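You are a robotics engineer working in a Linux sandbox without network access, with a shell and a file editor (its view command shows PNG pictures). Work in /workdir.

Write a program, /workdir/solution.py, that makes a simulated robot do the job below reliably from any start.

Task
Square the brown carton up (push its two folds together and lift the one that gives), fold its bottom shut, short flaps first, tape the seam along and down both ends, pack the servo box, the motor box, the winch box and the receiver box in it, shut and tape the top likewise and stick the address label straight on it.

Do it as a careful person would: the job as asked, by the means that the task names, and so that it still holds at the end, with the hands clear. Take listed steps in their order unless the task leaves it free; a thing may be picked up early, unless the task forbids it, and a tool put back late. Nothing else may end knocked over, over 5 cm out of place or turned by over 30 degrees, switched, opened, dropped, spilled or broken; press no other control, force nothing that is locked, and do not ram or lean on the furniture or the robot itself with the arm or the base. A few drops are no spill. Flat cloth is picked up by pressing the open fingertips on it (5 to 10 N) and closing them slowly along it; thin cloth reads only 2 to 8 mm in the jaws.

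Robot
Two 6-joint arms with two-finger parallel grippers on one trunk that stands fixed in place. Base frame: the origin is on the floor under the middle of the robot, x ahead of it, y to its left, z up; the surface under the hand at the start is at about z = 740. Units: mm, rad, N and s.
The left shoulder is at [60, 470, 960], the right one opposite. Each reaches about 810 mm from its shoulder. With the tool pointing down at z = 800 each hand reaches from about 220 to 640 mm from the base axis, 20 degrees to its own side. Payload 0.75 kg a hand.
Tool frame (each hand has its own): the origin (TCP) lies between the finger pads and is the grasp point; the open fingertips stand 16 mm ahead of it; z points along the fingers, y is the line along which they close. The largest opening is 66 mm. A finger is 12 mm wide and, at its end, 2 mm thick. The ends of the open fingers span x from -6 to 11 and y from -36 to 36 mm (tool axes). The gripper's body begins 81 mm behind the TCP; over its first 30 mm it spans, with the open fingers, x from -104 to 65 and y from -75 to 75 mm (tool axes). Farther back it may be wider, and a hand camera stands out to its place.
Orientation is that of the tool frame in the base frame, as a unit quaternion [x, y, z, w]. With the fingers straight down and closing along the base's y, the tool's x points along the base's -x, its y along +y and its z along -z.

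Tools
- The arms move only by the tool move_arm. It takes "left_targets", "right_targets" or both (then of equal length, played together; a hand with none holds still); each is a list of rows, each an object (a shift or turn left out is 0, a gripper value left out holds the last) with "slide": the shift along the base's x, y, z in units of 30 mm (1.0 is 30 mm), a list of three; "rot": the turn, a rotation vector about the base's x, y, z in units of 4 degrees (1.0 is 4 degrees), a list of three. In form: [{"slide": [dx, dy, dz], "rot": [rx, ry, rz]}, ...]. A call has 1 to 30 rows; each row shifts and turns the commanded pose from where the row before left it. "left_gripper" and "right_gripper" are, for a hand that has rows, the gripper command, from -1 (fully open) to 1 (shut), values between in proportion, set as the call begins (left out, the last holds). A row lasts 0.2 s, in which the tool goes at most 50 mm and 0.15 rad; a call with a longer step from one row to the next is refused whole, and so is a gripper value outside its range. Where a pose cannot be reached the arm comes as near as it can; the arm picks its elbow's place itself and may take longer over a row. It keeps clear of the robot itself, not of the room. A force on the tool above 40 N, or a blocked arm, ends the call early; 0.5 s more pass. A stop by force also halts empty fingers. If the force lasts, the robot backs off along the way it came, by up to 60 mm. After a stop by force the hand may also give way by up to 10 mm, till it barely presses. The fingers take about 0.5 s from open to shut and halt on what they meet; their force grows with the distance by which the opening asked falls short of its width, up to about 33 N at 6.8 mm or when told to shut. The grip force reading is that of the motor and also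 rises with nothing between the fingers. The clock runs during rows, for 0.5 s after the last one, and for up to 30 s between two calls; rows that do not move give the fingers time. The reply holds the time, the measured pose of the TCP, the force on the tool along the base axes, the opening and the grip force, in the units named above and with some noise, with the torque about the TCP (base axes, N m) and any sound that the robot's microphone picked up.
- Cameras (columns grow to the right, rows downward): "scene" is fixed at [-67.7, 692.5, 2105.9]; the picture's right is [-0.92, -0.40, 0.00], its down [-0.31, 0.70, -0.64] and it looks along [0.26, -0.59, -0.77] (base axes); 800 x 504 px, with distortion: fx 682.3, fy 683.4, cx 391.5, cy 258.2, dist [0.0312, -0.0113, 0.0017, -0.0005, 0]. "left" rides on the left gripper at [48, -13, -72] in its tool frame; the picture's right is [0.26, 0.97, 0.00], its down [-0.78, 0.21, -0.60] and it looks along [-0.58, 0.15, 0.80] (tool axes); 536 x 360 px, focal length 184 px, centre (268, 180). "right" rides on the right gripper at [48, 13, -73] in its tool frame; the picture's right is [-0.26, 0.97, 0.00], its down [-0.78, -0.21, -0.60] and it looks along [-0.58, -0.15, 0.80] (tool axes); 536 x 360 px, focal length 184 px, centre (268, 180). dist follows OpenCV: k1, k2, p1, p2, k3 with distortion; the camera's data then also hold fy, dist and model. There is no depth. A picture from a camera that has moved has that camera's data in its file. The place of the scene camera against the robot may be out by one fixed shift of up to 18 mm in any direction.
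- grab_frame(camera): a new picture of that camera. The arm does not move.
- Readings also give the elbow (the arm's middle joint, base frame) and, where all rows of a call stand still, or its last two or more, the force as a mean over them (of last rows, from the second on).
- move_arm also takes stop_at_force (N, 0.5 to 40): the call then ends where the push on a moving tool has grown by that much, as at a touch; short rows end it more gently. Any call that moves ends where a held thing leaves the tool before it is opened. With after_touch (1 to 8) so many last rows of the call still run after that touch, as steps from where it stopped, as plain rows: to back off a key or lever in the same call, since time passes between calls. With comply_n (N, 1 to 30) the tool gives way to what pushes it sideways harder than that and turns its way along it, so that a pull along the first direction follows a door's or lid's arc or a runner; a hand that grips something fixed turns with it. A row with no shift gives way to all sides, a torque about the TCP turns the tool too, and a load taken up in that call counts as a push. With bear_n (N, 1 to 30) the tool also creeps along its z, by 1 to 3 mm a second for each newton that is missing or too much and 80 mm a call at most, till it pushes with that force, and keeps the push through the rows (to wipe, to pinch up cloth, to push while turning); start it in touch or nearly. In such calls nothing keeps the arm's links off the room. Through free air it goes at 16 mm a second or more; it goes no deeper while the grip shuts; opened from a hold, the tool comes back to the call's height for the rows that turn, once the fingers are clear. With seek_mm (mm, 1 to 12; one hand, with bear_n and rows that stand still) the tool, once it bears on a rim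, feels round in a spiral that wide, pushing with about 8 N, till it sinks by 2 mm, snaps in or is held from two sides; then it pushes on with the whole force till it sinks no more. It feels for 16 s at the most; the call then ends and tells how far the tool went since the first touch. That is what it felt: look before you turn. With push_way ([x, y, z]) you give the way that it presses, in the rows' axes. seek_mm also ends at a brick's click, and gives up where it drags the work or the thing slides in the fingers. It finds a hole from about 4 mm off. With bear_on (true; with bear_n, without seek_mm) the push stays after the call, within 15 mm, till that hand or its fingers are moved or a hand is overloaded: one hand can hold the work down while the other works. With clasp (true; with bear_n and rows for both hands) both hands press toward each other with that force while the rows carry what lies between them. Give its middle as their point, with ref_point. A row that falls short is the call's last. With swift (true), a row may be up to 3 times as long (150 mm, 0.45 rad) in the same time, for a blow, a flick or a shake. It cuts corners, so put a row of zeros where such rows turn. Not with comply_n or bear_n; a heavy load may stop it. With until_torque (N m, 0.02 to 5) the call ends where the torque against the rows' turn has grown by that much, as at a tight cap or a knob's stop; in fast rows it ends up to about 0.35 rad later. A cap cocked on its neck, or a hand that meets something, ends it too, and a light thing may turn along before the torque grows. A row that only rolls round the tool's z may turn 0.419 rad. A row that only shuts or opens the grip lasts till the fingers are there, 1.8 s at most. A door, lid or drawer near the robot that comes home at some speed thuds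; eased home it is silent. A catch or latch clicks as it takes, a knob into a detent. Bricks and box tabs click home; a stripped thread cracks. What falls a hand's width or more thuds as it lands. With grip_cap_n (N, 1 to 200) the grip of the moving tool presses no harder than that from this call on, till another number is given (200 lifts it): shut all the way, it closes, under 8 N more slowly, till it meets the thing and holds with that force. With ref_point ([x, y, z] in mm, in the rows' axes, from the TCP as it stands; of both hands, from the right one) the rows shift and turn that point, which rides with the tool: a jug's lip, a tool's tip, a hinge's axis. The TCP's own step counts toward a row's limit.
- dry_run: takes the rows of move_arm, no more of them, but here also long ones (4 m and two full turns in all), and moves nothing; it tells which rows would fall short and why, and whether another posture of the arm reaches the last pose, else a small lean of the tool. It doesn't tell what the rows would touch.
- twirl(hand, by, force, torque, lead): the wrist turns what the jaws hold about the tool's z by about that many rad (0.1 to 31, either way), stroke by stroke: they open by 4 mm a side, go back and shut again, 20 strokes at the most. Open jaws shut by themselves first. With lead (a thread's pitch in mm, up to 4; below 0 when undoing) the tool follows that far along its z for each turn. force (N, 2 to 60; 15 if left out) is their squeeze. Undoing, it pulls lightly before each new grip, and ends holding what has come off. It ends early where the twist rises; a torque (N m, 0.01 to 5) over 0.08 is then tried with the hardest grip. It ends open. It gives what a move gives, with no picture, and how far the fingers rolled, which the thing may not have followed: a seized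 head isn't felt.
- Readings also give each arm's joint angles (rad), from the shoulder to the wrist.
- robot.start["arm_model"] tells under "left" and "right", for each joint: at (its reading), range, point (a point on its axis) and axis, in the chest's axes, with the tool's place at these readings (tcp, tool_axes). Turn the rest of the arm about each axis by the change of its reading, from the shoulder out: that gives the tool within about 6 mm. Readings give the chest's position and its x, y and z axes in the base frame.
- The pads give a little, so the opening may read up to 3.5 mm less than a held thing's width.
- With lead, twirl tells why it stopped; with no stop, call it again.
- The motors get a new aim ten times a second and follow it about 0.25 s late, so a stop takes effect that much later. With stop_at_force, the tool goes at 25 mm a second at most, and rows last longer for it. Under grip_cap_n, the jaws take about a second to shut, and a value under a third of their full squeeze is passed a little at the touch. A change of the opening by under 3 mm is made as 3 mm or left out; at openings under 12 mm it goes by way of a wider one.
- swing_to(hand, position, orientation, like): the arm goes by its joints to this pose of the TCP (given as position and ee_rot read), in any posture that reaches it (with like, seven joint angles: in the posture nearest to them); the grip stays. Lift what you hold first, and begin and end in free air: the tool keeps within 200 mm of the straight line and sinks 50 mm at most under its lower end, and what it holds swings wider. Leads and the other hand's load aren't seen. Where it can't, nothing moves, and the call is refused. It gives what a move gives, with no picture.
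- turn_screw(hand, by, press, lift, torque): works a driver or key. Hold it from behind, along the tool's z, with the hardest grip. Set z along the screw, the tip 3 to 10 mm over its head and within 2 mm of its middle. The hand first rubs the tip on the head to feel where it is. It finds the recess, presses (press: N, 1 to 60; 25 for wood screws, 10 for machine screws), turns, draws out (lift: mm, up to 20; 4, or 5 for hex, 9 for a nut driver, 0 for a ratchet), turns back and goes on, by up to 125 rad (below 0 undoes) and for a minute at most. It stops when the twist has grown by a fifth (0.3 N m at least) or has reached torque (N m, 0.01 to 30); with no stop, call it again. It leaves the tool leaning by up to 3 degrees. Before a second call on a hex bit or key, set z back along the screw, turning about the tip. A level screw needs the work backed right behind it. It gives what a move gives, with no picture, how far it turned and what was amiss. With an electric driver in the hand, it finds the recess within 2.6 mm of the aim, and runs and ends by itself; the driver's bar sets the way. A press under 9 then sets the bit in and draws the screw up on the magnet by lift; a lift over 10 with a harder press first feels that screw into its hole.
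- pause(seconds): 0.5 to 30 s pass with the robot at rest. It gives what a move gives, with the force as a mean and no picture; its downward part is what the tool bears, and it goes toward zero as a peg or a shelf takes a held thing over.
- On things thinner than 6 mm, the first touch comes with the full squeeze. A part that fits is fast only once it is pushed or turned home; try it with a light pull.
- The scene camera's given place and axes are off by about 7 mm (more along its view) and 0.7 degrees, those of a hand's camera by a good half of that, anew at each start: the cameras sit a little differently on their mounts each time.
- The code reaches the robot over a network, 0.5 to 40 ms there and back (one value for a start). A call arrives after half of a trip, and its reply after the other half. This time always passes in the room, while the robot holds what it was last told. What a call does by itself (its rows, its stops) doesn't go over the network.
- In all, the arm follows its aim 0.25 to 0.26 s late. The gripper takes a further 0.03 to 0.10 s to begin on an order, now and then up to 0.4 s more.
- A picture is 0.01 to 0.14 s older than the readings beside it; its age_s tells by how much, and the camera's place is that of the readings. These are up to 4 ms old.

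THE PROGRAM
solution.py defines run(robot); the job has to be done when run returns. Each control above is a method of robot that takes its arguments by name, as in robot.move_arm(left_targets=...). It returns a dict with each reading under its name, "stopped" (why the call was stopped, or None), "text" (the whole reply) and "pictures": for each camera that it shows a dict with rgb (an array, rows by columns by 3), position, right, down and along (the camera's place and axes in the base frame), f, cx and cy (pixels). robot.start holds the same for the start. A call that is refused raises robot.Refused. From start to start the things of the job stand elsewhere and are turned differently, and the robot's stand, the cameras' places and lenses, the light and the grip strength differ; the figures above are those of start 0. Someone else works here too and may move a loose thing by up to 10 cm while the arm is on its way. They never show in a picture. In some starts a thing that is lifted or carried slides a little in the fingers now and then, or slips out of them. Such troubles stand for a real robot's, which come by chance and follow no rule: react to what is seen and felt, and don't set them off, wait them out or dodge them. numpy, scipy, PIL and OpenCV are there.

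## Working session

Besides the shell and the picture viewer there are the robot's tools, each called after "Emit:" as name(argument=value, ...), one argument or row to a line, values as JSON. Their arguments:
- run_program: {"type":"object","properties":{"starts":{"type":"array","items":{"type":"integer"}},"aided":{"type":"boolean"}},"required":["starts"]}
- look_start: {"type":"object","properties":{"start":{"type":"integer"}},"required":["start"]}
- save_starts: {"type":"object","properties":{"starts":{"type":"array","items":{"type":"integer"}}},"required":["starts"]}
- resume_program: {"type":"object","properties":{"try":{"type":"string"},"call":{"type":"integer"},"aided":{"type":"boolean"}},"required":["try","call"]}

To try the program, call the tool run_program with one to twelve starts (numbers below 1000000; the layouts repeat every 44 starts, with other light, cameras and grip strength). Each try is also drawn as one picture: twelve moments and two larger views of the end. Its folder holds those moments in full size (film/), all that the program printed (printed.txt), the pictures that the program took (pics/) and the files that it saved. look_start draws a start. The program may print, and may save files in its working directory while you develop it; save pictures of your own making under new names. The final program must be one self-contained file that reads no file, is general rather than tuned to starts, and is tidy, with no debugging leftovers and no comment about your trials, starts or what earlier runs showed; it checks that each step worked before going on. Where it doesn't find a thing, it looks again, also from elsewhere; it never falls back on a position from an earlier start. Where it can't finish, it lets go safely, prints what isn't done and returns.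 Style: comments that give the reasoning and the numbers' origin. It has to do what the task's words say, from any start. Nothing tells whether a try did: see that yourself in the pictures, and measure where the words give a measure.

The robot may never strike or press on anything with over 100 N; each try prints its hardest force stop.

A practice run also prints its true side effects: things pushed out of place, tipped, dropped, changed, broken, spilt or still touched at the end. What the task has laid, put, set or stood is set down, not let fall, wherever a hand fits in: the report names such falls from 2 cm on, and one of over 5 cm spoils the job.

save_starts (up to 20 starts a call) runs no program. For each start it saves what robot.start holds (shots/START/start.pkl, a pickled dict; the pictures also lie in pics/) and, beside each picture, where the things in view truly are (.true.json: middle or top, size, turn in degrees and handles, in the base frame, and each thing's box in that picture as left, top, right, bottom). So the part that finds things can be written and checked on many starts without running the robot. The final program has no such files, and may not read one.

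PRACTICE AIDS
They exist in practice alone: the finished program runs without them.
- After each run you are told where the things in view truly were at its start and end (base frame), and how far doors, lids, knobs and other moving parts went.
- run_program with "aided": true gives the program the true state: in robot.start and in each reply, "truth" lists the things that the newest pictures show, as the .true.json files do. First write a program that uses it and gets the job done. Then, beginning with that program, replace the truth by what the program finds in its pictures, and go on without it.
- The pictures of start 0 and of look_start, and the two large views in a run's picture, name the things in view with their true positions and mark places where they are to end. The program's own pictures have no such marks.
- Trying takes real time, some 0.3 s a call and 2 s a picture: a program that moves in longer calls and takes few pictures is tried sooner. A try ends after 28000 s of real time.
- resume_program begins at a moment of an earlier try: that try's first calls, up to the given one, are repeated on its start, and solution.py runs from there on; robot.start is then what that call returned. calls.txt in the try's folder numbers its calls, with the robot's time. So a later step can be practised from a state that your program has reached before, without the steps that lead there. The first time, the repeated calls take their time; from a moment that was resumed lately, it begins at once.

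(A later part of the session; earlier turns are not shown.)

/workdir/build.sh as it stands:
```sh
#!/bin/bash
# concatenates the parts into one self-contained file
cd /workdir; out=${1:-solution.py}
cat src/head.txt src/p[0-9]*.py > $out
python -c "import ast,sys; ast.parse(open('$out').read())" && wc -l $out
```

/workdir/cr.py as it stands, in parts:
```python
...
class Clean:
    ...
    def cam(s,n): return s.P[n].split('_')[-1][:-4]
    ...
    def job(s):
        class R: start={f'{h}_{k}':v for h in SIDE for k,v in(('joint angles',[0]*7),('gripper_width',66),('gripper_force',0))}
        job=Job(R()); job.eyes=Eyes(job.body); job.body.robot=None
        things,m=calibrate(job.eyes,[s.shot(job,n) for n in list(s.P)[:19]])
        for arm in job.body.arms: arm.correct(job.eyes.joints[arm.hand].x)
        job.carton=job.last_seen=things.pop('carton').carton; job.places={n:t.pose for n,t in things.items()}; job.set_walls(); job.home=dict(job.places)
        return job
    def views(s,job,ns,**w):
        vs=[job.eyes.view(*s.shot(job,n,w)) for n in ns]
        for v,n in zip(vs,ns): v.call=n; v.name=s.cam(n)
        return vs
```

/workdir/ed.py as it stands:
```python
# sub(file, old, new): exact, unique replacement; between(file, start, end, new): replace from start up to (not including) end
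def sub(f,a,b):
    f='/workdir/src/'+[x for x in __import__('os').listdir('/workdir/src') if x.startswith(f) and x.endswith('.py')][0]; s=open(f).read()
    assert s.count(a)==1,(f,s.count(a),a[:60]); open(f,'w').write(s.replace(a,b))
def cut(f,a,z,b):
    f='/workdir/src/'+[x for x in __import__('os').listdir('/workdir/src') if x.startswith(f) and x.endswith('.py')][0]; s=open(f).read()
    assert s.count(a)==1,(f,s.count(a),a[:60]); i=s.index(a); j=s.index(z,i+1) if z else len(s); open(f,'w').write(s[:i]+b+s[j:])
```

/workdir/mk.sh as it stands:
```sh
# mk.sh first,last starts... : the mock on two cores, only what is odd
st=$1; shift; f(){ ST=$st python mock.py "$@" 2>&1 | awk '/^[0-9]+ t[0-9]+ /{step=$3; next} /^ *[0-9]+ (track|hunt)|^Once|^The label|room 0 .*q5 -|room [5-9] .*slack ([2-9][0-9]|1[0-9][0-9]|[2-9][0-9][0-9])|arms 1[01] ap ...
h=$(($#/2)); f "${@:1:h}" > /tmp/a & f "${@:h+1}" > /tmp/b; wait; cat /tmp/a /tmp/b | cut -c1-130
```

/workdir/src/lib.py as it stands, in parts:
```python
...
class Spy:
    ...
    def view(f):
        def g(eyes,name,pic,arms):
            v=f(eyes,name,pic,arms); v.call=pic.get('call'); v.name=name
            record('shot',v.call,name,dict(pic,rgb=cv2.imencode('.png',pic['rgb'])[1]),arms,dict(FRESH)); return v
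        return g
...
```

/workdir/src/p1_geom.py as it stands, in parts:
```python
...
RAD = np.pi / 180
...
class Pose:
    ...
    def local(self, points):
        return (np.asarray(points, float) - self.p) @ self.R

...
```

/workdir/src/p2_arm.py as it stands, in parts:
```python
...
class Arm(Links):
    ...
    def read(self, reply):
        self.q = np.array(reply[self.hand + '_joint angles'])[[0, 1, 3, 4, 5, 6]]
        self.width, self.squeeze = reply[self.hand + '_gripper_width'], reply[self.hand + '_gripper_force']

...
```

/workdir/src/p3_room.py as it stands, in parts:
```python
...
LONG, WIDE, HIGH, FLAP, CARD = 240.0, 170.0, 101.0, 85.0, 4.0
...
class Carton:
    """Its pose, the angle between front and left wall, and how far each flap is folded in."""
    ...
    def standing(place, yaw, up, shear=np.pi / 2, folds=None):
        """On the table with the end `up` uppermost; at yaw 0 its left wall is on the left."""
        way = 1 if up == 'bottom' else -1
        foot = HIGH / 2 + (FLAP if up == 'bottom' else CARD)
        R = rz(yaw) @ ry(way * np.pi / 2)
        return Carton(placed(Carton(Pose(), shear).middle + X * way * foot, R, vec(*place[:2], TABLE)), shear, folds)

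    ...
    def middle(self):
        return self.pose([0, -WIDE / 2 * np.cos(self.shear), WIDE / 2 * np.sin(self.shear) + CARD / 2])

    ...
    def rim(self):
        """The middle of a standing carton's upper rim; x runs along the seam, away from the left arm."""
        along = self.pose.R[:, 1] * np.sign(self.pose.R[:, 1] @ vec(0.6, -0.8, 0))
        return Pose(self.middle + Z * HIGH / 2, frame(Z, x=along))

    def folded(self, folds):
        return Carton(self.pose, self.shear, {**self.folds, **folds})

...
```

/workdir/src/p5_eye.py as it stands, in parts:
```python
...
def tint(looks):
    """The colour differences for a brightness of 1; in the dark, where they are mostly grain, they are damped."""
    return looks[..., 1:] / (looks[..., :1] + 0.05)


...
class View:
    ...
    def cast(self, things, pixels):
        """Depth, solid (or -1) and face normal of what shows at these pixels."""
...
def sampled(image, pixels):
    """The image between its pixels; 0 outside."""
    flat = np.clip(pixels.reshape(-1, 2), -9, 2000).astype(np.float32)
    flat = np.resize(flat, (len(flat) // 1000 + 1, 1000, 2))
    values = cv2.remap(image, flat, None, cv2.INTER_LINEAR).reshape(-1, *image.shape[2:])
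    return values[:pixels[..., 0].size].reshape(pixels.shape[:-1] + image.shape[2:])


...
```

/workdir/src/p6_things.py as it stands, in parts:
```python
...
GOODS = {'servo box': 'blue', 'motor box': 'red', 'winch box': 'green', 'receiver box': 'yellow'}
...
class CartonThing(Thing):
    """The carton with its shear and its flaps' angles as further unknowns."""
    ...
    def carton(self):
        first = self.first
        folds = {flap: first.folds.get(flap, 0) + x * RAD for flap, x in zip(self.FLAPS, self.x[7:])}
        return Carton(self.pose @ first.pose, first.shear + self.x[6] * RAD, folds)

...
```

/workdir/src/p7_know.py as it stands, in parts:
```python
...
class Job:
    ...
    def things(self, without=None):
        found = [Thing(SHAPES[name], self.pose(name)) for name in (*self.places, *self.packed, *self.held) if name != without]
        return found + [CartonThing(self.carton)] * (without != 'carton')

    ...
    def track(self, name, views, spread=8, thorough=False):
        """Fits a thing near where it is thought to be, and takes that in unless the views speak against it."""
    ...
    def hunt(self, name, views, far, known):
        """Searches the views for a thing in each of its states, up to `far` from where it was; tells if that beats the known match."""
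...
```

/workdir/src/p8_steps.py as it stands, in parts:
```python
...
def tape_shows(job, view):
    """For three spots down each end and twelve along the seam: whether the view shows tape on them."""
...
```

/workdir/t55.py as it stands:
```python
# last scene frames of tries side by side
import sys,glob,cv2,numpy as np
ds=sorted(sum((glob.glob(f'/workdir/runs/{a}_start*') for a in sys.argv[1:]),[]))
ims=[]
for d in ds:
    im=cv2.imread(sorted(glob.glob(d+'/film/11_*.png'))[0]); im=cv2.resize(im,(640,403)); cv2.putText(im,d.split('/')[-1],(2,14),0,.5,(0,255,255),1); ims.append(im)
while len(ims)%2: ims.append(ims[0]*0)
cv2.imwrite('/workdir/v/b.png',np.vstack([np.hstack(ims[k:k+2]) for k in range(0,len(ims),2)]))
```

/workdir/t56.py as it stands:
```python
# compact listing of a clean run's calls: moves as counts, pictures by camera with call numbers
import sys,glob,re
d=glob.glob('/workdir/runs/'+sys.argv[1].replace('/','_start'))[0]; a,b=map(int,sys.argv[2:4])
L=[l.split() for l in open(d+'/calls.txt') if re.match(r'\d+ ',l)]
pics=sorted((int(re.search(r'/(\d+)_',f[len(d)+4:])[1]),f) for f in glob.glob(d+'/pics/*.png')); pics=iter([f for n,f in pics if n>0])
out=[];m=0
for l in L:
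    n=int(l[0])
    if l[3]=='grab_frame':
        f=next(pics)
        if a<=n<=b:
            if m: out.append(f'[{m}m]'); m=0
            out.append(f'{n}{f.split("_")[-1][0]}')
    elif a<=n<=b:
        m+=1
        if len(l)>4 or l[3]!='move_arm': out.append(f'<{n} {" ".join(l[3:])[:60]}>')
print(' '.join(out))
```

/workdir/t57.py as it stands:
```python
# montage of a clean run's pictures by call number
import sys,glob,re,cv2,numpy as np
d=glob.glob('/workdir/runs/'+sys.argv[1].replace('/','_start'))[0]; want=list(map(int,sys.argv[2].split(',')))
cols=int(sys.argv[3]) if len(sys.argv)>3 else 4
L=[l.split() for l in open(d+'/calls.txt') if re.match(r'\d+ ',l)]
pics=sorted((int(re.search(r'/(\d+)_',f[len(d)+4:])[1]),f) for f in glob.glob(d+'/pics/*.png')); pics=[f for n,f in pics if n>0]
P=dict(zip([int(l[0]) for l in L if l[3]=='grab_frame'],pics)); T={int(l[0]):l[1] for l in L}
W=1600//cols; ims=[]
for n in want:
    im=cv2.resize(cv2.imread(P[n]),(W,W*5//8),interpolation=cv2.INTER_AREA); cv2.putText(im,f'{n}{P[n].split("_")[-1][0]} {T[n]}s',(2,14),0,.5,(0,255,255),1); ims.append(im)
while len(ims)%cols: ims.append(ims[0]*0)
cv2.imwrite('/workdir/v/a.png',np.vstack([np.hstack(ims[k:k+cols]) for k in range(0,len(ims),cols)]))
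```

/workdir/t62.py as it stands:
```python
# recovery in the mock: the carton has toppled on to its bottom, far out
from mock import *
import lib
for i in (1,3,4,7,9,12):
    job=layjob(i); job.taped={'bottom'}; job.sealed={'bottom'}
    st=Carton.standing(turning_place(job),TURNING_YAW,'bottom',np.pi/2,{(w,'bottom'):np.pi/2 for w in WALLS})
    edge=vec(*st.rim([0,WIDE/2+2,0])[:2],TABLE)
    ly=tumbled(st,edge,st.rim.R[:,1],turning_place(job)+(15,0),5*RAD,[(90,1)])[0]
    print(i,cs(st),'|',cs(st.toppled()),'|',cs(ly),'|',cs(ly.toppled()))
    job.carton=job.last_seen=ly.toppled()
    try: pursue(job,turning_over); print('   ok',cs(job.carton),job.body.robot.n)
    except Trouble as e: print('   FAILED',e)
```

```bash
cd /workdir; python t47.py 133; python t55.py 133; python t56.py 133/73 20 1337 | cut -c1-4200
```

```text
[1m] 21r [1m] 23r [1m] 25r [1m] 27r [1m] 29r [1m] 31r [1m] 33r [1m] 35r 36s [1m] 38r 39s 40r [8m] 49s 50l 51r [5m] 57s 58l 59r [10m] 70s 71l 72r <75 swing_to> [6m] 79s 80l 81r [16m] 98s 99l 100r [3m] 104s 105l 106r [6m] 113s 114l 115r 116s 117l 118r [3m] 122s 123l 124r [5m] 130s 131l 132r <137 swing_to> [6m] 139s 140l 141r [7m] 149s 150l 151r [7m] 159s 160l 161r [5m] 167s 168l 169r [2m] 172s 173l 174r [8m] 183s 184l 185r [4m] 190s 191l 192r [2m] 195s 196l 197r [6m] 204s 205l 206r [1m] 208s 209l 210r [5m] 216s 217l 218r [3m] 222s 223l 224r [6m] 231s 232l 233r [5m] 239s 240l 241r [5m] 247s 248l 249r <251 swing_to> [4m] 254s 255l 256r [11m] 268s 269r [3m] 273s 274l 275r [17m] 293s 294l 295r [20m] 316s 317l 318r [24m] 343s 344r [2m] 347s 348r [7m] 356s 357l 358r 359s 360l [3m] 364l [1m] 366l [2m] 369r 370s 371l 372r 373s 374l 375r [4m] 380s 381l 382r [5m] 388s 389l 390r <393 swing_to> [4m] 395s 396l 397r [24m] 422s 423l 424r [3m] 428s 429l 430r [6m] 437s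 438l 439r 440s 441r [5m] 447s 448l [5m] 454s 455l [3m] 459s 460l [10m] 471s 472l [4m] 477s 478l 479r [6m] 486s 487l 488r [2m] 491s 492l 493r 494s 495l 496r [8m] 505s 506l 507r 508s 509l 510r 511s 512l 513r [2m] 516s 517l 518r [4m] 523s 524l 525r [4m] 530s 531l 532r 533s 534l 535r [7m] 543s 544l 545r 546s 547l 548r 549s 550l [5m] 556s 557l [3m] 561s 562l [1m] 564s 565l [6m] 572s 573l [4m] 578s 579l 580r [6m] 587s 588l 589r [3m] 593s 594l 595r 596s 597l 598r [7m] 606s 607l 608r 609s 610l 611r 612s 613l 614r [3m] 618s 619l 620r [5m] 626s 627l 628r [3m] 632s 633l 634r 635s 636l 637r [7m] 645s 646l 647r 648s 649l 650r 651s 652l 653r [3m] 657s 658l 659r [6m] 666s 667l 668r [6m] 675s 676l 677r [5m] 683s 684l 685r [5m] 691s 692l 693r [7m] 701s 702l 703r [2m] 706r [1m] 708r [3m] 712s 713l 714r [6m] 721s 722l 723r [3m] 727s 728l 729r [5m] 735s 736l 737r <739 swing_to> [3m] 741s 742r [10m] 753s 754r [2m] 757s 758l 759r [18m] 778s 779l 780r [19m] 800s 801l 802r [19m] 822s 823r [4m] 828s 829l 830r [7m] 838s 839l 840r 841s 842l [2m] 845l [1m] 847l [2m] 850r [1m] 852r [1m] 854l [1m] 856r 857s 858l 859r [2m] 862s 863l 864r [2m] 867s 868l 869r [3m] 873s 874l 875r [11m] 887s 888l 889r [3m] 893s 894l 895r [17m] 913s 914l 915r [19m] 935s 936l 937r [21m] 959s 960r [4m] 965s 966l 967r [7m] 975s 976l 977r 978s 979l [2m] 982l [1m] 984l [2m] 987r [1m] 989r [1m] 991l [1m] 993r 994s 995l 996r [2m] 999s 1000l 1001r [2m] 1004s 1005l 1006r [2m] 1009s 1010l 1011r [12m] 1024s 1025l 1026r [2m] 1029s 1030l 1031r [17m] 1049s 1050l 1051r [20m] 1072s 1073l 1074r [23m] 1098s 1099r [5m] 1105s 1106r [8m] 1115s 1116l 1117r 1118s 1119l [2m] 1122l [1m] 1124l [2m] 1127r [1m] 1129r [1m] 1131l [1m] 1133r 1134s 1135l 1136r [2m] 1139s 1140l 1141r [2m] 1144s 1145l 1146r [2m] 1149s 1150l 1151r [10m] 1162s 1163l 1164r [3m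] 1168s 1169l 1170r [18m] 1189s 1190l 1191r [19m] 1211s 1212l 1213r [22m] 1236s 1237r [4m] 1242s 1243r [7m] 1251s 1252l 1253r 1254s 1255l 1256r [2m] 1259l [1m] 1261l [2m] 1264r 1265s 1266l 1267r 1268s 1269l 1270r 1271s 1272l 1273r <1276 swing_to> [4m] 1278s 1279l 1280r [3m] 1284s 1285l 1286r [1m] 1288s 1289l 1290r [1m] 1292r 1293s [28m] 1322s 1323l 1324r [2m] 1327r 1328s <1332 swing_to> <1335 swing_to>
```

View /workdir/v/a.png

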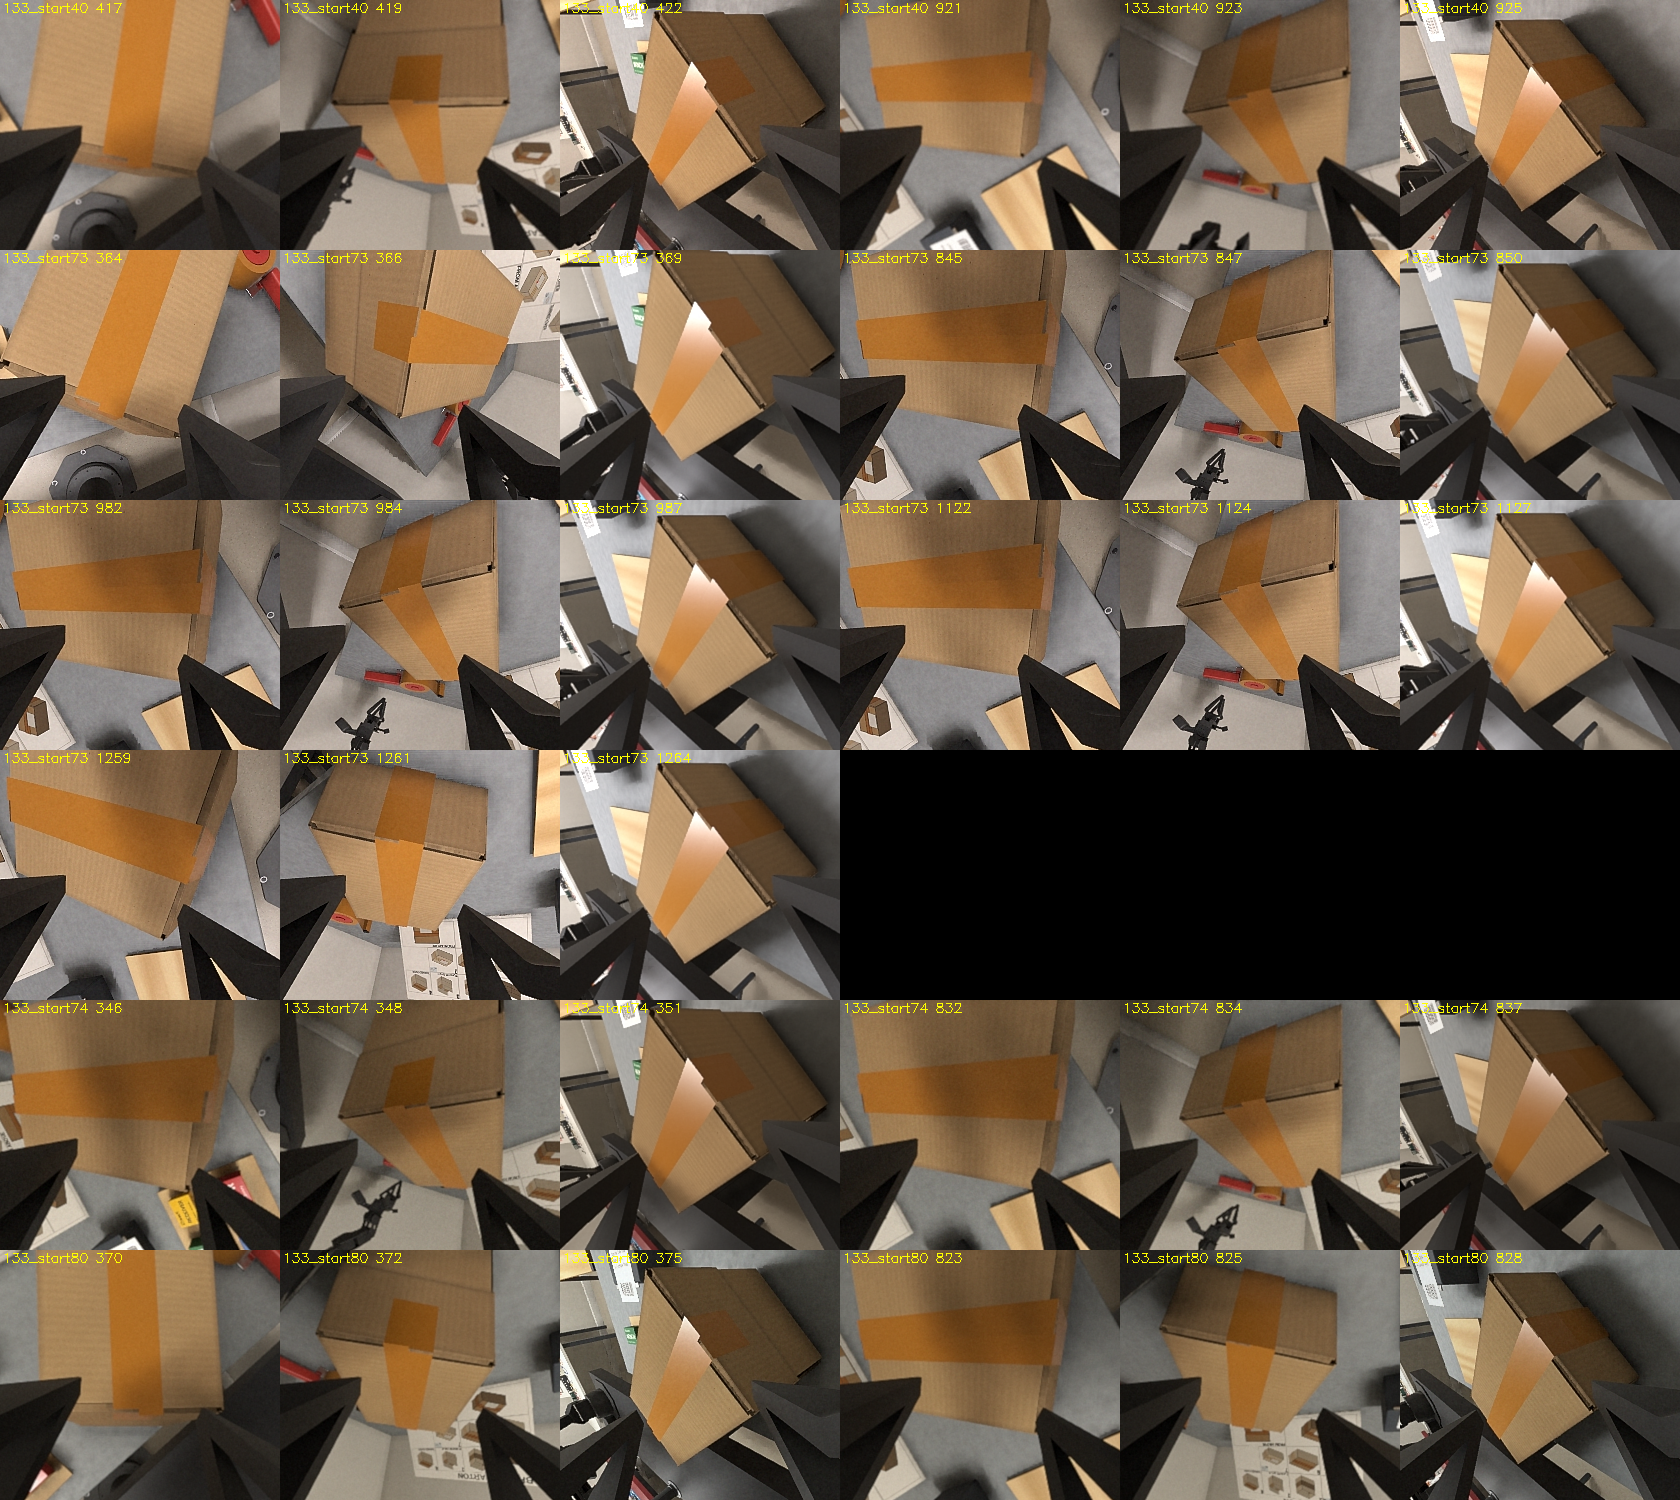

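View /workdir/v/b.png

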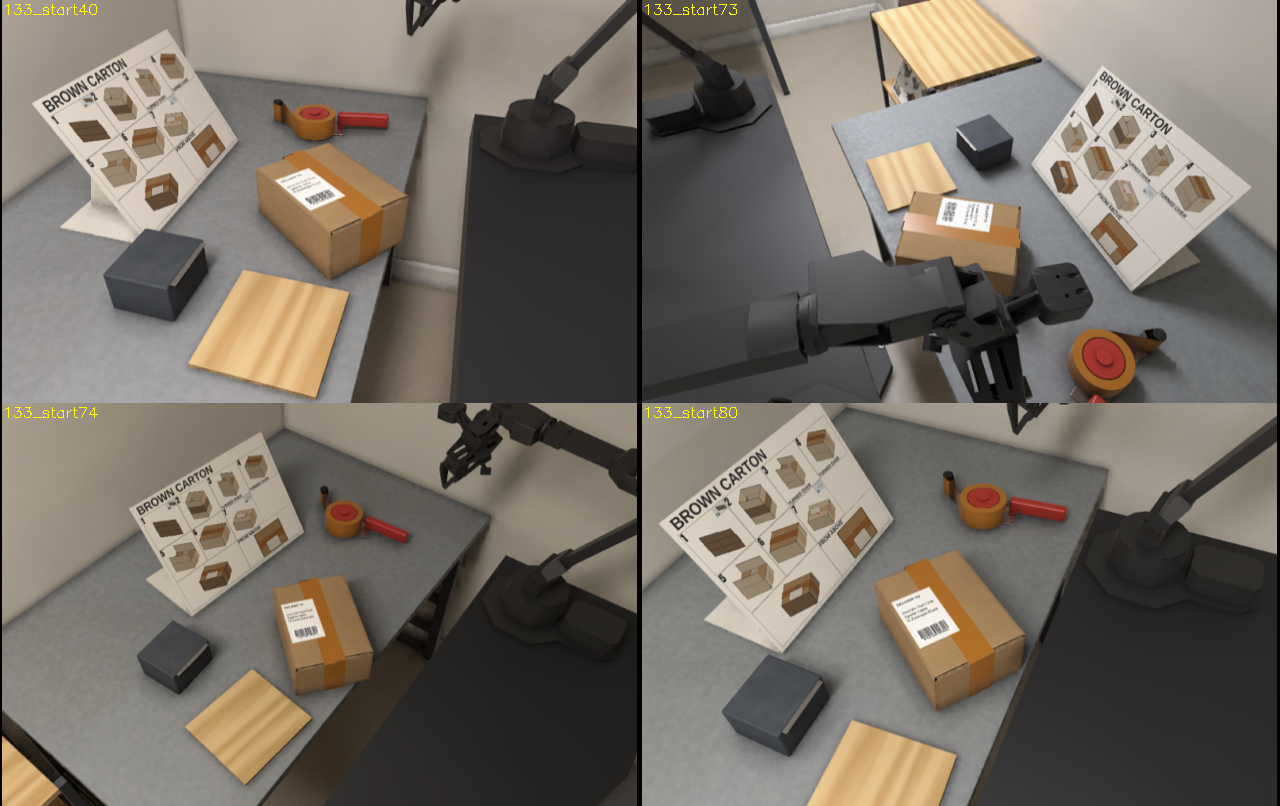

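View /workdir/runs/133_start73/film.png

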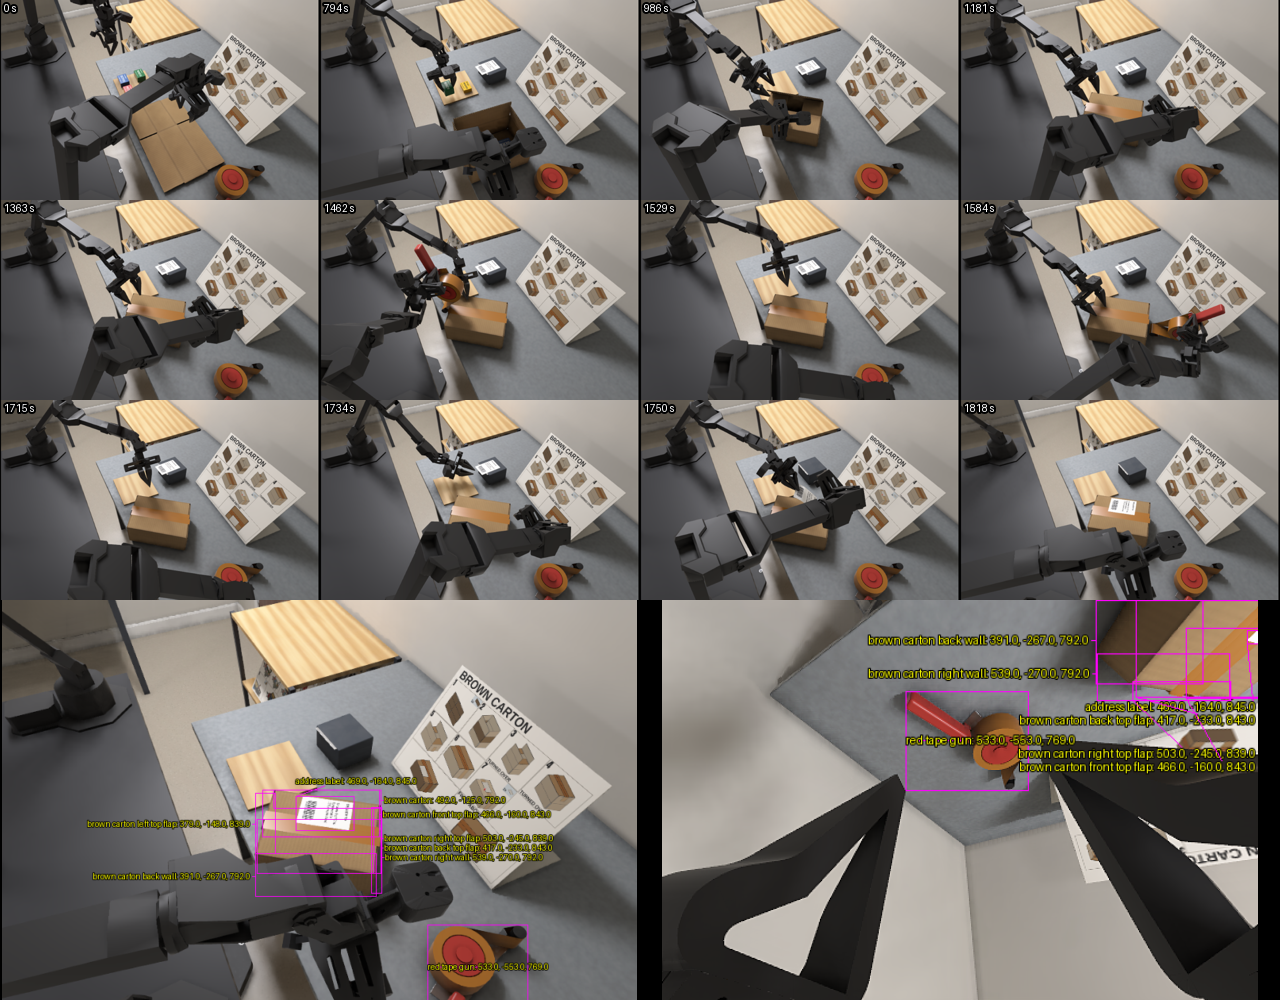

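```bash
cd /workdir && a=$(grep -n "^def check_tape" solution.py | cut -d: -f1) && sed -n "$((a-48)),$((a+42))p" solution.py; python t57.py 133/73 845,847,850,852,854,856,1259,1261,1264 3
```

```text
    job.accept('tape gun', Thing(SHAPES['tape gun'], gun.shifted(Z * (TOP - 1 - job.carton.rim.local(gun(ROLLER))[2]))))
    ease_off()
    free((70, 8 - END, TOP + 6))
    sight_gun(job)
    free((45, -END - 4, TOP), (35, -END - 3, -8))
    # The first touch is made straight on: turning the hand to meet the twist would lift a free roller over the edge.
    heard = roll((35, -END, -8), depth=9, step=3)
    # The roller stands till tape is heard to come off the roll.
    for twist in enough + vec(0, 0, 3, 6):
        heard += on_end(-1, 36, -13, twist)
        if 'rip' in heard:
            break
    for z in (-30, -48):
        on_end(-1, 36, z, twist)
    # Tipped forward, the gun brings its blade on to the tape.
    for angle in (48, 54, 60):
        if 'snap' in on_end(-1, angle, -50):
            break
    free((58, -END - 30, -46), (58, -END - 40, 30))
    body.carry(right, [aimed(job, 75, -END - 40, 110)], step=15)
    job.lift_off(left)
    retreat(body, left, Z * 35)


def pin_down(job, top, spots, axes=None):
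    """The left fingertips press on one of these spots of a level face, and stay there.

    They lie side by side; one under the other, the lower one's thin end would dig into the card.
    """
    job.body.hands({job.left: 0})
    paths = [[placed(TIP, R, top([x, y, z])) for z in (35, 7)] for x, y in spots
             for R in axes or leans((-55, -80, -105), (40, 52, 64), (0, 180))]
    job.body.go(job.left, job.reach(job.left, paths, job.everything(), []).path[1], step=8)
    job.bear(job.left, 20)


def tape_shows(job, view):
    """For three spots down each end and twelve along the seam: whether the view shows tape on them."""
    spots = [(side * (LONG + CARD) / 2, z) for side in (-1, 1) for z in (-12, -26, -40)] + [(x, CARD) for x in range(-110, 111, 20)]
    points = job.carton.rim([[(x, y, z) for y in (-12, 12, -40, 40)] for x, z in spots])
    pixels, depth = view.pixels(points), view.camera().local(points)[..., 2]
    clear = (np.abs(view.cast(job.things(), pixels.reshape(-1, 2))[0].reshape(depth.shape) - depth) < 12) & (sampled(view.clear, pixels) > 0.99)
    looks = sampled(cv2.blur(view.image, (3, 3)), pixels)
    orange, light = tint(looks).sum(-1), looks[..., 0]
    # Tape is more orange than the card beside it by 0.2 to 0.7, bare card by under 0.06. Only tape glares.
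    return clear.all(1) & ((orange[:, :2].min(1) - orange[:, 2:].mean(1) > 0.12) | (light[:, :2].min(1) > 1.15 * light[:, 2:].max(1)))


def check_tape(job):
    """The hands look at the ends and the seam till tape has shown all along."""
    K, shown, before = job.carton.rim, np.zeros(18, bool), job.carton
    job.carton = before.folded(dict.fromkeys(before.upper_flaps, np.pi / 2))
    job.taped.add(before.up)
    seam, end, askance = (40, 0, (15, 30), 0), (115, -15, (45, 55), 20), (115, -15, (40, 60), 45)
    # Half in the glare of a lamp, tape looks like card; so there are more views than it mostly takes.
    for arm, (x, z, tilts, aside) in zip((job.left, job.left, job.right, job.right, job.left, job.right),
                                         (seam, end, end, seam, askance, askance)):
        inward = K.yaw / RAD + 180 * (arm is job.right) - aside
        try:
            view = job.look(arm, K([-arm.side * x, 0, z]), (inward - 15, inward, inward + 15), tilts, (210, 270), gaze=10)
        except Trouble:
            continue
        job.track('carton', [view], 3)
        shown |= tape_shows(job, view)
        if shown.all():
            break
    job.unchecked = False
    # A gap in the strip is two spots long at the least; a single one may have been hidden.
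    if shown[:6].all() and shown[6:].sum() > 10:
        job.sealed.add(before.up)
    elif shown[6:].sum() < 6:
        job.taped.remove(before.up)
        job.carton = before


def shut_and_tape(job):
    fold_shut(job)
    for attempt in range(3):
        try:
            take_gun(job)
            job.enter(tape_plan(job))
            sight_gun(job)
            # Held by less of its handle, the gun gives way under the roller's push.
            if attempt < 2 and abs(job.held['tape gun'][1].inv()(TIP)[2] - gun_grip(SLANT)(TIP)[2]) > 12:
                raise Trouble('the tape gun has slid in the jaws')
            break
        except Trouble:
            if attempt == 2:
                raise
            let_go(job, job.right)
    run_tape(job)
```

View /workdir/v/a.png

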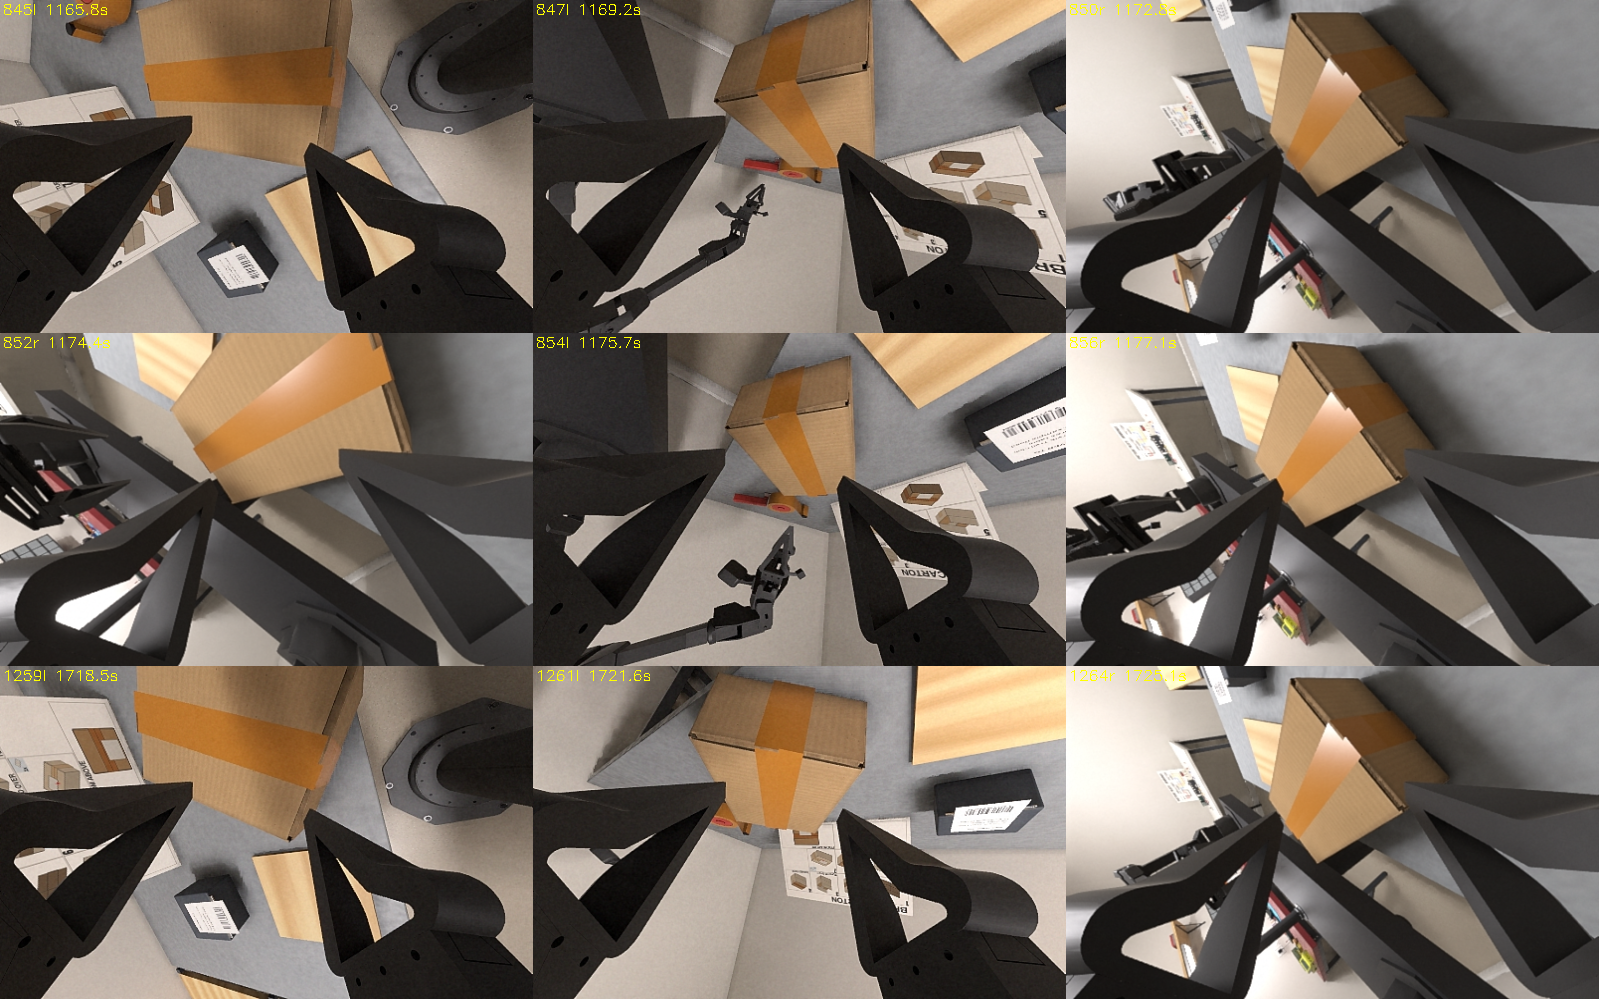

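```bash
cd /workdir && cat > t61.py <<'EOF'
from cr import *
from multiprocessing import Pool
c=Clean('133/73'); job=c.job()
job.taped={'bottom','top'}
for n in GOODS: job.places.pop(n)
def shut(p,y):
    b=Carton.standing(p,y*RAD,'top'); return b.folded(dict.fromkeys(CartonThing.FLAPS,np.pi/2))
def one(g):
    s,ns=g; out=[]
    job.carton=job.last_seen=shut((440,-190),52)
    vs=c.views(job,[s]); m=job.track('carton',vs,15); job.hunt('carton',vs,80,m); m=job.track('carton',vs,8)
    out.append(f'{s} {job.carton.middle.round()} {job.carton.yaw/RAD:.0f} {m.part:.2f}')
    for n in ns:
        best=None; keep=job.carton
        for sg in(1,-1):
            c.sign={n:sg}; job.carton=keep; v,=c.views(job,[n]); m=job.track('carton',[v],3)
            if best is None or m.support>best[0].support: best=m,v,job.carton
        m,view,job.carton=best
        spots = [(side * (LONG + CARD) / 2, z) for side in (-1, 1) for z in (-12, -26, -40)] + [(x, CARD) for x in range(-110, 111, 20)]
        points = job.carton.rim([[(x, y, z) for y in (-12, 12, -40, 40)] for x, z in spots])
        pixels, depth = view.pixels(points), view.camera().local(points)[..., 2]
        clear = (np.abs(view.cast(job.things(), pixels.reshape(-1, 2))[0].reshape(depth.shape) - depth) < 12) & (sampled(view.clear, pixels) > 0.99)
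        looks = sampled(cv2.blur(view.image, (3, 3)), pixels); o=tint(looks).sum(-1)
        d=o[:,:2]-o[:,2:].mean(1)[:,None]
        out.append(f'  {n}{c.cam(n)[0]} {m.part:.2f} '+''.join('#' if x else '.' for x in tape_shows(job,view))+' '+' '.join(f'{a*100:.0f}/{b*100:.0f}' if k else '-' for (a,b),k in zip(d[:7],clear.all(1))))
    return '\n'.join(out)
with Pool(4) as p:
    for r in p.imap(one,[(841,(845,847,850,852,854,856)),(978,(982,984,987,989,991,993)),(1118,(1122,1124,1127,1129,1131,1133)),(1254,(1259,1261,1264))]): print(r)
EOF
OMP_NUM_THREADS=1 timeout 100 python t61.py
```

```text
841 [ 420. -174.  794.] 51 0.96
  845l 0.89 #.....#######..... 22/37 17/6 18/6 - - - 54/55
  847l 0.91 ###...#####....... 61/64 59/59 60/61 - - - 50/45
  850r 0.93 ...###.#########.. - - - 43/38 44/37 40/37 -
  852r 0.94 ......########.... - - - - - - 45/55
  854l 0.96 ###...#########... 66/65 63/61 59/60 - - - 60/63
  856r 0.98 ...###...#######.. - - - 44/39 41/37 39/34 -
978 [ 425. -183.  794.] 52 0.96
  982l 0.87 #.....#######..... 28/29 19/5 13/4 - - - 53/59
  984l 0.94 ###...######...... 58/64 64/63 61/61 - - - 47/49
  987r 0.95 ...###.#########.. - - - 42/36 41/35 40/34 -
  989r 0.97 ......########.... - - - - - - 47/57
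  991l 0.97 ###...#########... 63/66 63/61 65/53 - - - 61/64
  993r 0.97 ...###...#######.. - - - 42/37 39/35 37/35 -
1118 [ 430. -191.  794.] 52 0.97
  1122l 0.91 #.....#######..... 17/35 14/5 10/2 - - - 55/58
  1124l 0.91 ###...######...... 60/63 58/65 61/56 - - - 47/48
  1127r 0.95 ...###.#########.. - - - 39/34 39/33 41/32 -
  1129r 0.92 ......########.... - - - - - - 41/53
  1131l 0.95 ###...#########... 64/63 62/59 61/57 - - - 59/60
  1133r 0.97 ...###...#######.. - - - 40/34 36/32 37/31 -
1254 [ 437. -202.  794.] 52 0.96
  1259l 0.84 ......############ 5/45 5/13 8/6 - - - 54/58
  1261l 0.94 ###...###########. 67/61 66/59 58/55 - - - 56/59
  1264r 0.93 ...###.#########.. - - - 37/31 34/30 38/29 -
```

```bash
cd /workdir && python - <<'EOF'
s=open('t61.py').read()
a=s.index("        d=o[:,:2]"); b=s.index("    return '")
s=s[:a]+'''        def test(y0,refs):
            points = job.carton.rim([[(x, y0+y, z) for y in (-12, 12, -refs, refs)] for x, z in spots])
            pixels, depth = view.pixels(points), view.camera().local(points)[..., 2]
            clear = (np.abs(view.cast(job.things(), pixels.reshape(-1, 2))[0].reshape(depth.shape) - depth) < 12) & (sampled(view.clear, pixels) > 0.99)
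            looks = sampled(cv2.blur(view.image, (3, 3)), pixels); o=tint(looks).sum(-1)
            return clear,o
        clear,o=test(0,40)
        out.append(f'  {n}{c.cam(n)[0]} '+''.join('#' if x else '.' for x in tape_shows(job,view))+' | '+' '.join(''.join('1' if q else '0' for q in k)+f':{(v[:2].min()-v[2])*100:.0f},{(v[:2].min()-v[3])*100:.0f}' for k,v in zip(clear[-5:],o[-5:])))
'''+s[b:]
open('t62.py','w').write(s)
EOF
OMP_NUM_THREADS=1 timeout 100 python t62.py
```

```text
841 [ 420. -174.  794.] 51 0.96
  845l #.....#######..... | 1110:58,60 1110:59,67 1110:58,58 1110:57,58 1110:58,84
  847l ###...#####....... | 1110:45,80 1110:43,81 1110:43,77 1010:39,79 1010:-16,37
  850r ...###.#########.. | 1111:43,44 1111:36,36 1111:23,23 1111:3,3 1111:-21,-20
  852r ......########.... | 1111:15,16 1111:0,1 1111:-4,-3 1110:11,62 1110:33,83
  854l ###...#########... | 1111:53,54 1111:51,53 1110:50,50 1110:49,50 1110:39,54
  856r ...###...#######.. | 1111:45,47 1111:37,38 1111:26,27 1111:9,9 1111:-13,-14
978 [ 425. -183.  794.] 52 0.96
  982l #.....#######..... | 1110:57,61 1110:56,61 1110:56,59 1110:55,56 1110:58,86
  984l ###...######...... | 1110:46,83 1010:44,83 1010:44,84 1010:32,69 1010:-16,31
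  987r ...###.#########.. | 1111:42,43 1111:34,35 1111:21,22 1111:2,3 1111:-21,-21
  989r ......########.... | 1111:18,19 1111:4,6 1111:-1,-0 1110:11,63 1110:33,83
  991l ###...#########... | 1111:52,54 1111:51,52 1110:50,51 1110:50,52 1110:31,50
  993r ...###...#######.. | 1111:45,47 1111:38,39 1111:27,28 1111:9,10 1111:-14,-13
1118 [ 430. -191.  794.] 52 0.97
  1122l #.....#######..... | 1110:55,59 1110:57,57 1110:56,57 1110:56,57 1110:57,80
  1124l ###...######...... | 1110:46,83 1010:43,83 1010:43,76 1010:34,71 1010:-26,29
  1127r ...###.#########.. | 1111:41,42 1111:33,34 1111:20,21 1111:1,2 1111:-25,-25
  1129r ......########.... | 1111:20,21 1111:7,8 1111:4,4 1110:15,66 1110:35,85
  1131l ###...#########... | 1111:53,54 1111:53,54 1110:49,50 1110:48,50 1110:37,55
  1133r ...###...#######.. | 1111:45,46 1111:38,39 1111:26,27 1111:10,10 1111:-13,-13
1254 [ 437. -202.  794.] 52 0.96
  1259l ......############ | 1111:59,61 1111:56,57 1111:56,55 1111:57,58 1111:61,91
  1261l ###...###########. | 1111:47,50 1111:46,46 1111:43,44 1111:42,44 1010:22,-12
  1264r ...###.#########.. | 1111:39,41 1111:33,34 1111:19,19 1111:-1,0 1111:-25,-24
```

```bash
cd /workdir && python - <<'EOF'
from ed import *
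sub('p8','''    # Tape is more orange than the card beside it by 0.2 to 0.7, bare card by under 0.06. Only tape glares.
    return clear.all(1) & ((orange[:, :2].min(1) - orange[:, 2:].mean(1) > 0.12) | (light[:, :2].min(1) > 1.15 * light[:, 2:].max(1)))
''','''    more = orange[:, :2].min(1, keepdims=True) - orange[:, 2:]
    # Tape is more orange than the card beside it by 0.2 to 0.7, bare card by under 0.06. Only tape glares.
    shows = clear.all(1) & ((more.mean(1) > 0.12) | (light[:, :2].min(1) > 1.15 * light[:, 2:].max(1)))
    # Where a finger hides the card on one side, uneven light does not cancel out, so it takes a wider margin.
    return shows | clear[:, :2].all(1) & (clear[:, 2:] & (more > 0.3)).any(1)
''')
s=open('t61.py').read()
a=s.index("        d=o[:,:2]"); b=s.index("    return '")
s=s[:a]+'''        worst=[]
        for ys in((48,72,-48),(-48,-72,48),(36,48,76),(-36,-48,-76),(64,76,36),(-64,-76,-36)):
            points = job.carton.rim([[(x, y, z) for y in ys] for x, z in spots])
            pixels, depth = view.pixels(points), view.camera().local(points)[..., 2]
            clear = ((np.abs(view.cast(job.things(), pixels.reshape(-1, 2))[0].reshape(depth.shape) - depth) < 12) & (sampled(view.clear, pixels) > 0.99)).all(1)
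            o=tint(sampled(cv2.blur(view.image, (3, 3)), pixels)).sum(-1); worst+=list((o[:,:2].min(1)-o[:,2])[clear])
        out.append(f'  {n}{c.cam(n)[0]} '+''.join('#' if x else '.' for x in tape_shows(job,view))+f' bare card: n {len(worst)} max {max(worst):.2f} over {sum(w>0.3 for w in worst)}')
'''+s[b:]
open('t62.py','w').write(s)
EOF
./build.sh; diff old/clean_133.py solution.py; OMP_NUM_THREADS=1 timeout 100 python t62.py; timeout 100 bash mk.sh 1,10 3 7; ./build.sh
```

```text
2942 solution.py
2362a2363
>     more = orange[:, :2].min(1, keepdims=True) - orange[:, 2:]
2364c2365,2367
<     return clear.all(1) & ((orange[:, :2].min(1) - orange[:, 2:].mean(1) > 0.12) | (light[:, :2].min(1) > 1.15 * light[:, 2:].max(1)))
---
>     shows = clear.all(1) & ((more.mean(1) > 0.12) | (light[:, :2].min(1) > 1.15 * light[:, 2:].max(1)))
>     # Where a finger hides the card on one side, uneven light does not cancel out, so it takes a wider margin.
>     return shows | clear[:, :2].all(1) & (clear[:, 2:] & (more > 0.3)).any(1)
841 [ 420. -174.  794.] 51 0.96
  845l #.....############ bare card: n 30 max 0.04 over 0
  847l ###...##########.. bare card: n 63 max 0.28 over 0
  850r ...###.#########.. bare card: n 75 max 0.05 over 0
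  852r ......########...# bare card: n 51 max 0.05 over 0
  854l ###...############ bare card: n 71 max 0.39 over 1
  856r ...###...#######.. bare card: n 80 max 0.05 over 0
978 [ 425. -183.  794.] 52 0.96
  982l #.....############ bare card: n 29 max 0.04 over 0
  984l ###...########.... bare card: n 66 max 0.30 over 0
  987r ...#############.. bare card: n 78 max 0.04 over 0
  989r ......########...# bare card: n 51 max 0.06 over 0
  991l ###...############ bare card: n 71 max 0.39 over 1
  993r ...###...#######.. bare card: n 78 max 0.03 over 0
1118 [ 430. -191.  794.] 52 0.97
  1122l #.....############ bare card: n 26 max 0.02 over 0
  1124l ###...########.... bare card: n 66 max 0.15 over 0
  1127r ...###.#########.. bare card: n 76 max 0.05 over 0
  1129r ......########...# bare card: n 51 max 0.05 over 0
  1131l ###...############ bare card: n 71 max 0.43 over 1
  1133r ...###...#######.. bare card: n 78 max 0.07 over 0
1254 [ 437. -202.  794.] 52 0.96
  1259l ......############ bare card: n 26 max 0.03 over 0
  1261l ###...###########. bare card: n 75 max 0.47 over 1
  1264r ...###.#########.. bare card: n 75 max 0.03 over 0
   run_tape: MOCK: arms 9 apart at 125
   run_tape: MOCK: arms 7 apart at 348
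3 DONE 405 calls 928 s; cpu 33
   run_tape: MOCK: arms 9 apart at 125
   run_tape: MOCK: arms 9 apart at 338
7 DONE 398 calls 914 s; cpu 23
2942 solution.py
```

```bash
cd /workdir && cp solution.py old/clean_134.py && rm -rf old/src_134 && cp -r src old/src_134 && python -m pyflakes solution.py 2>&1 | head -5; grep -n "open(\|pickle\|truth\|import " solution.py
```

```text
python3.13: No module named pyflakes
7:from collections import Counter, namedtuple
8:from copy import copy
9:from functools import lru_cache, partial
10:from itertools import product
12:import numpy as np
13:import cv2
14:from scipy.spatial import ConvexHull
15:from scipy.spatial.transform import Rotation as Rot
```

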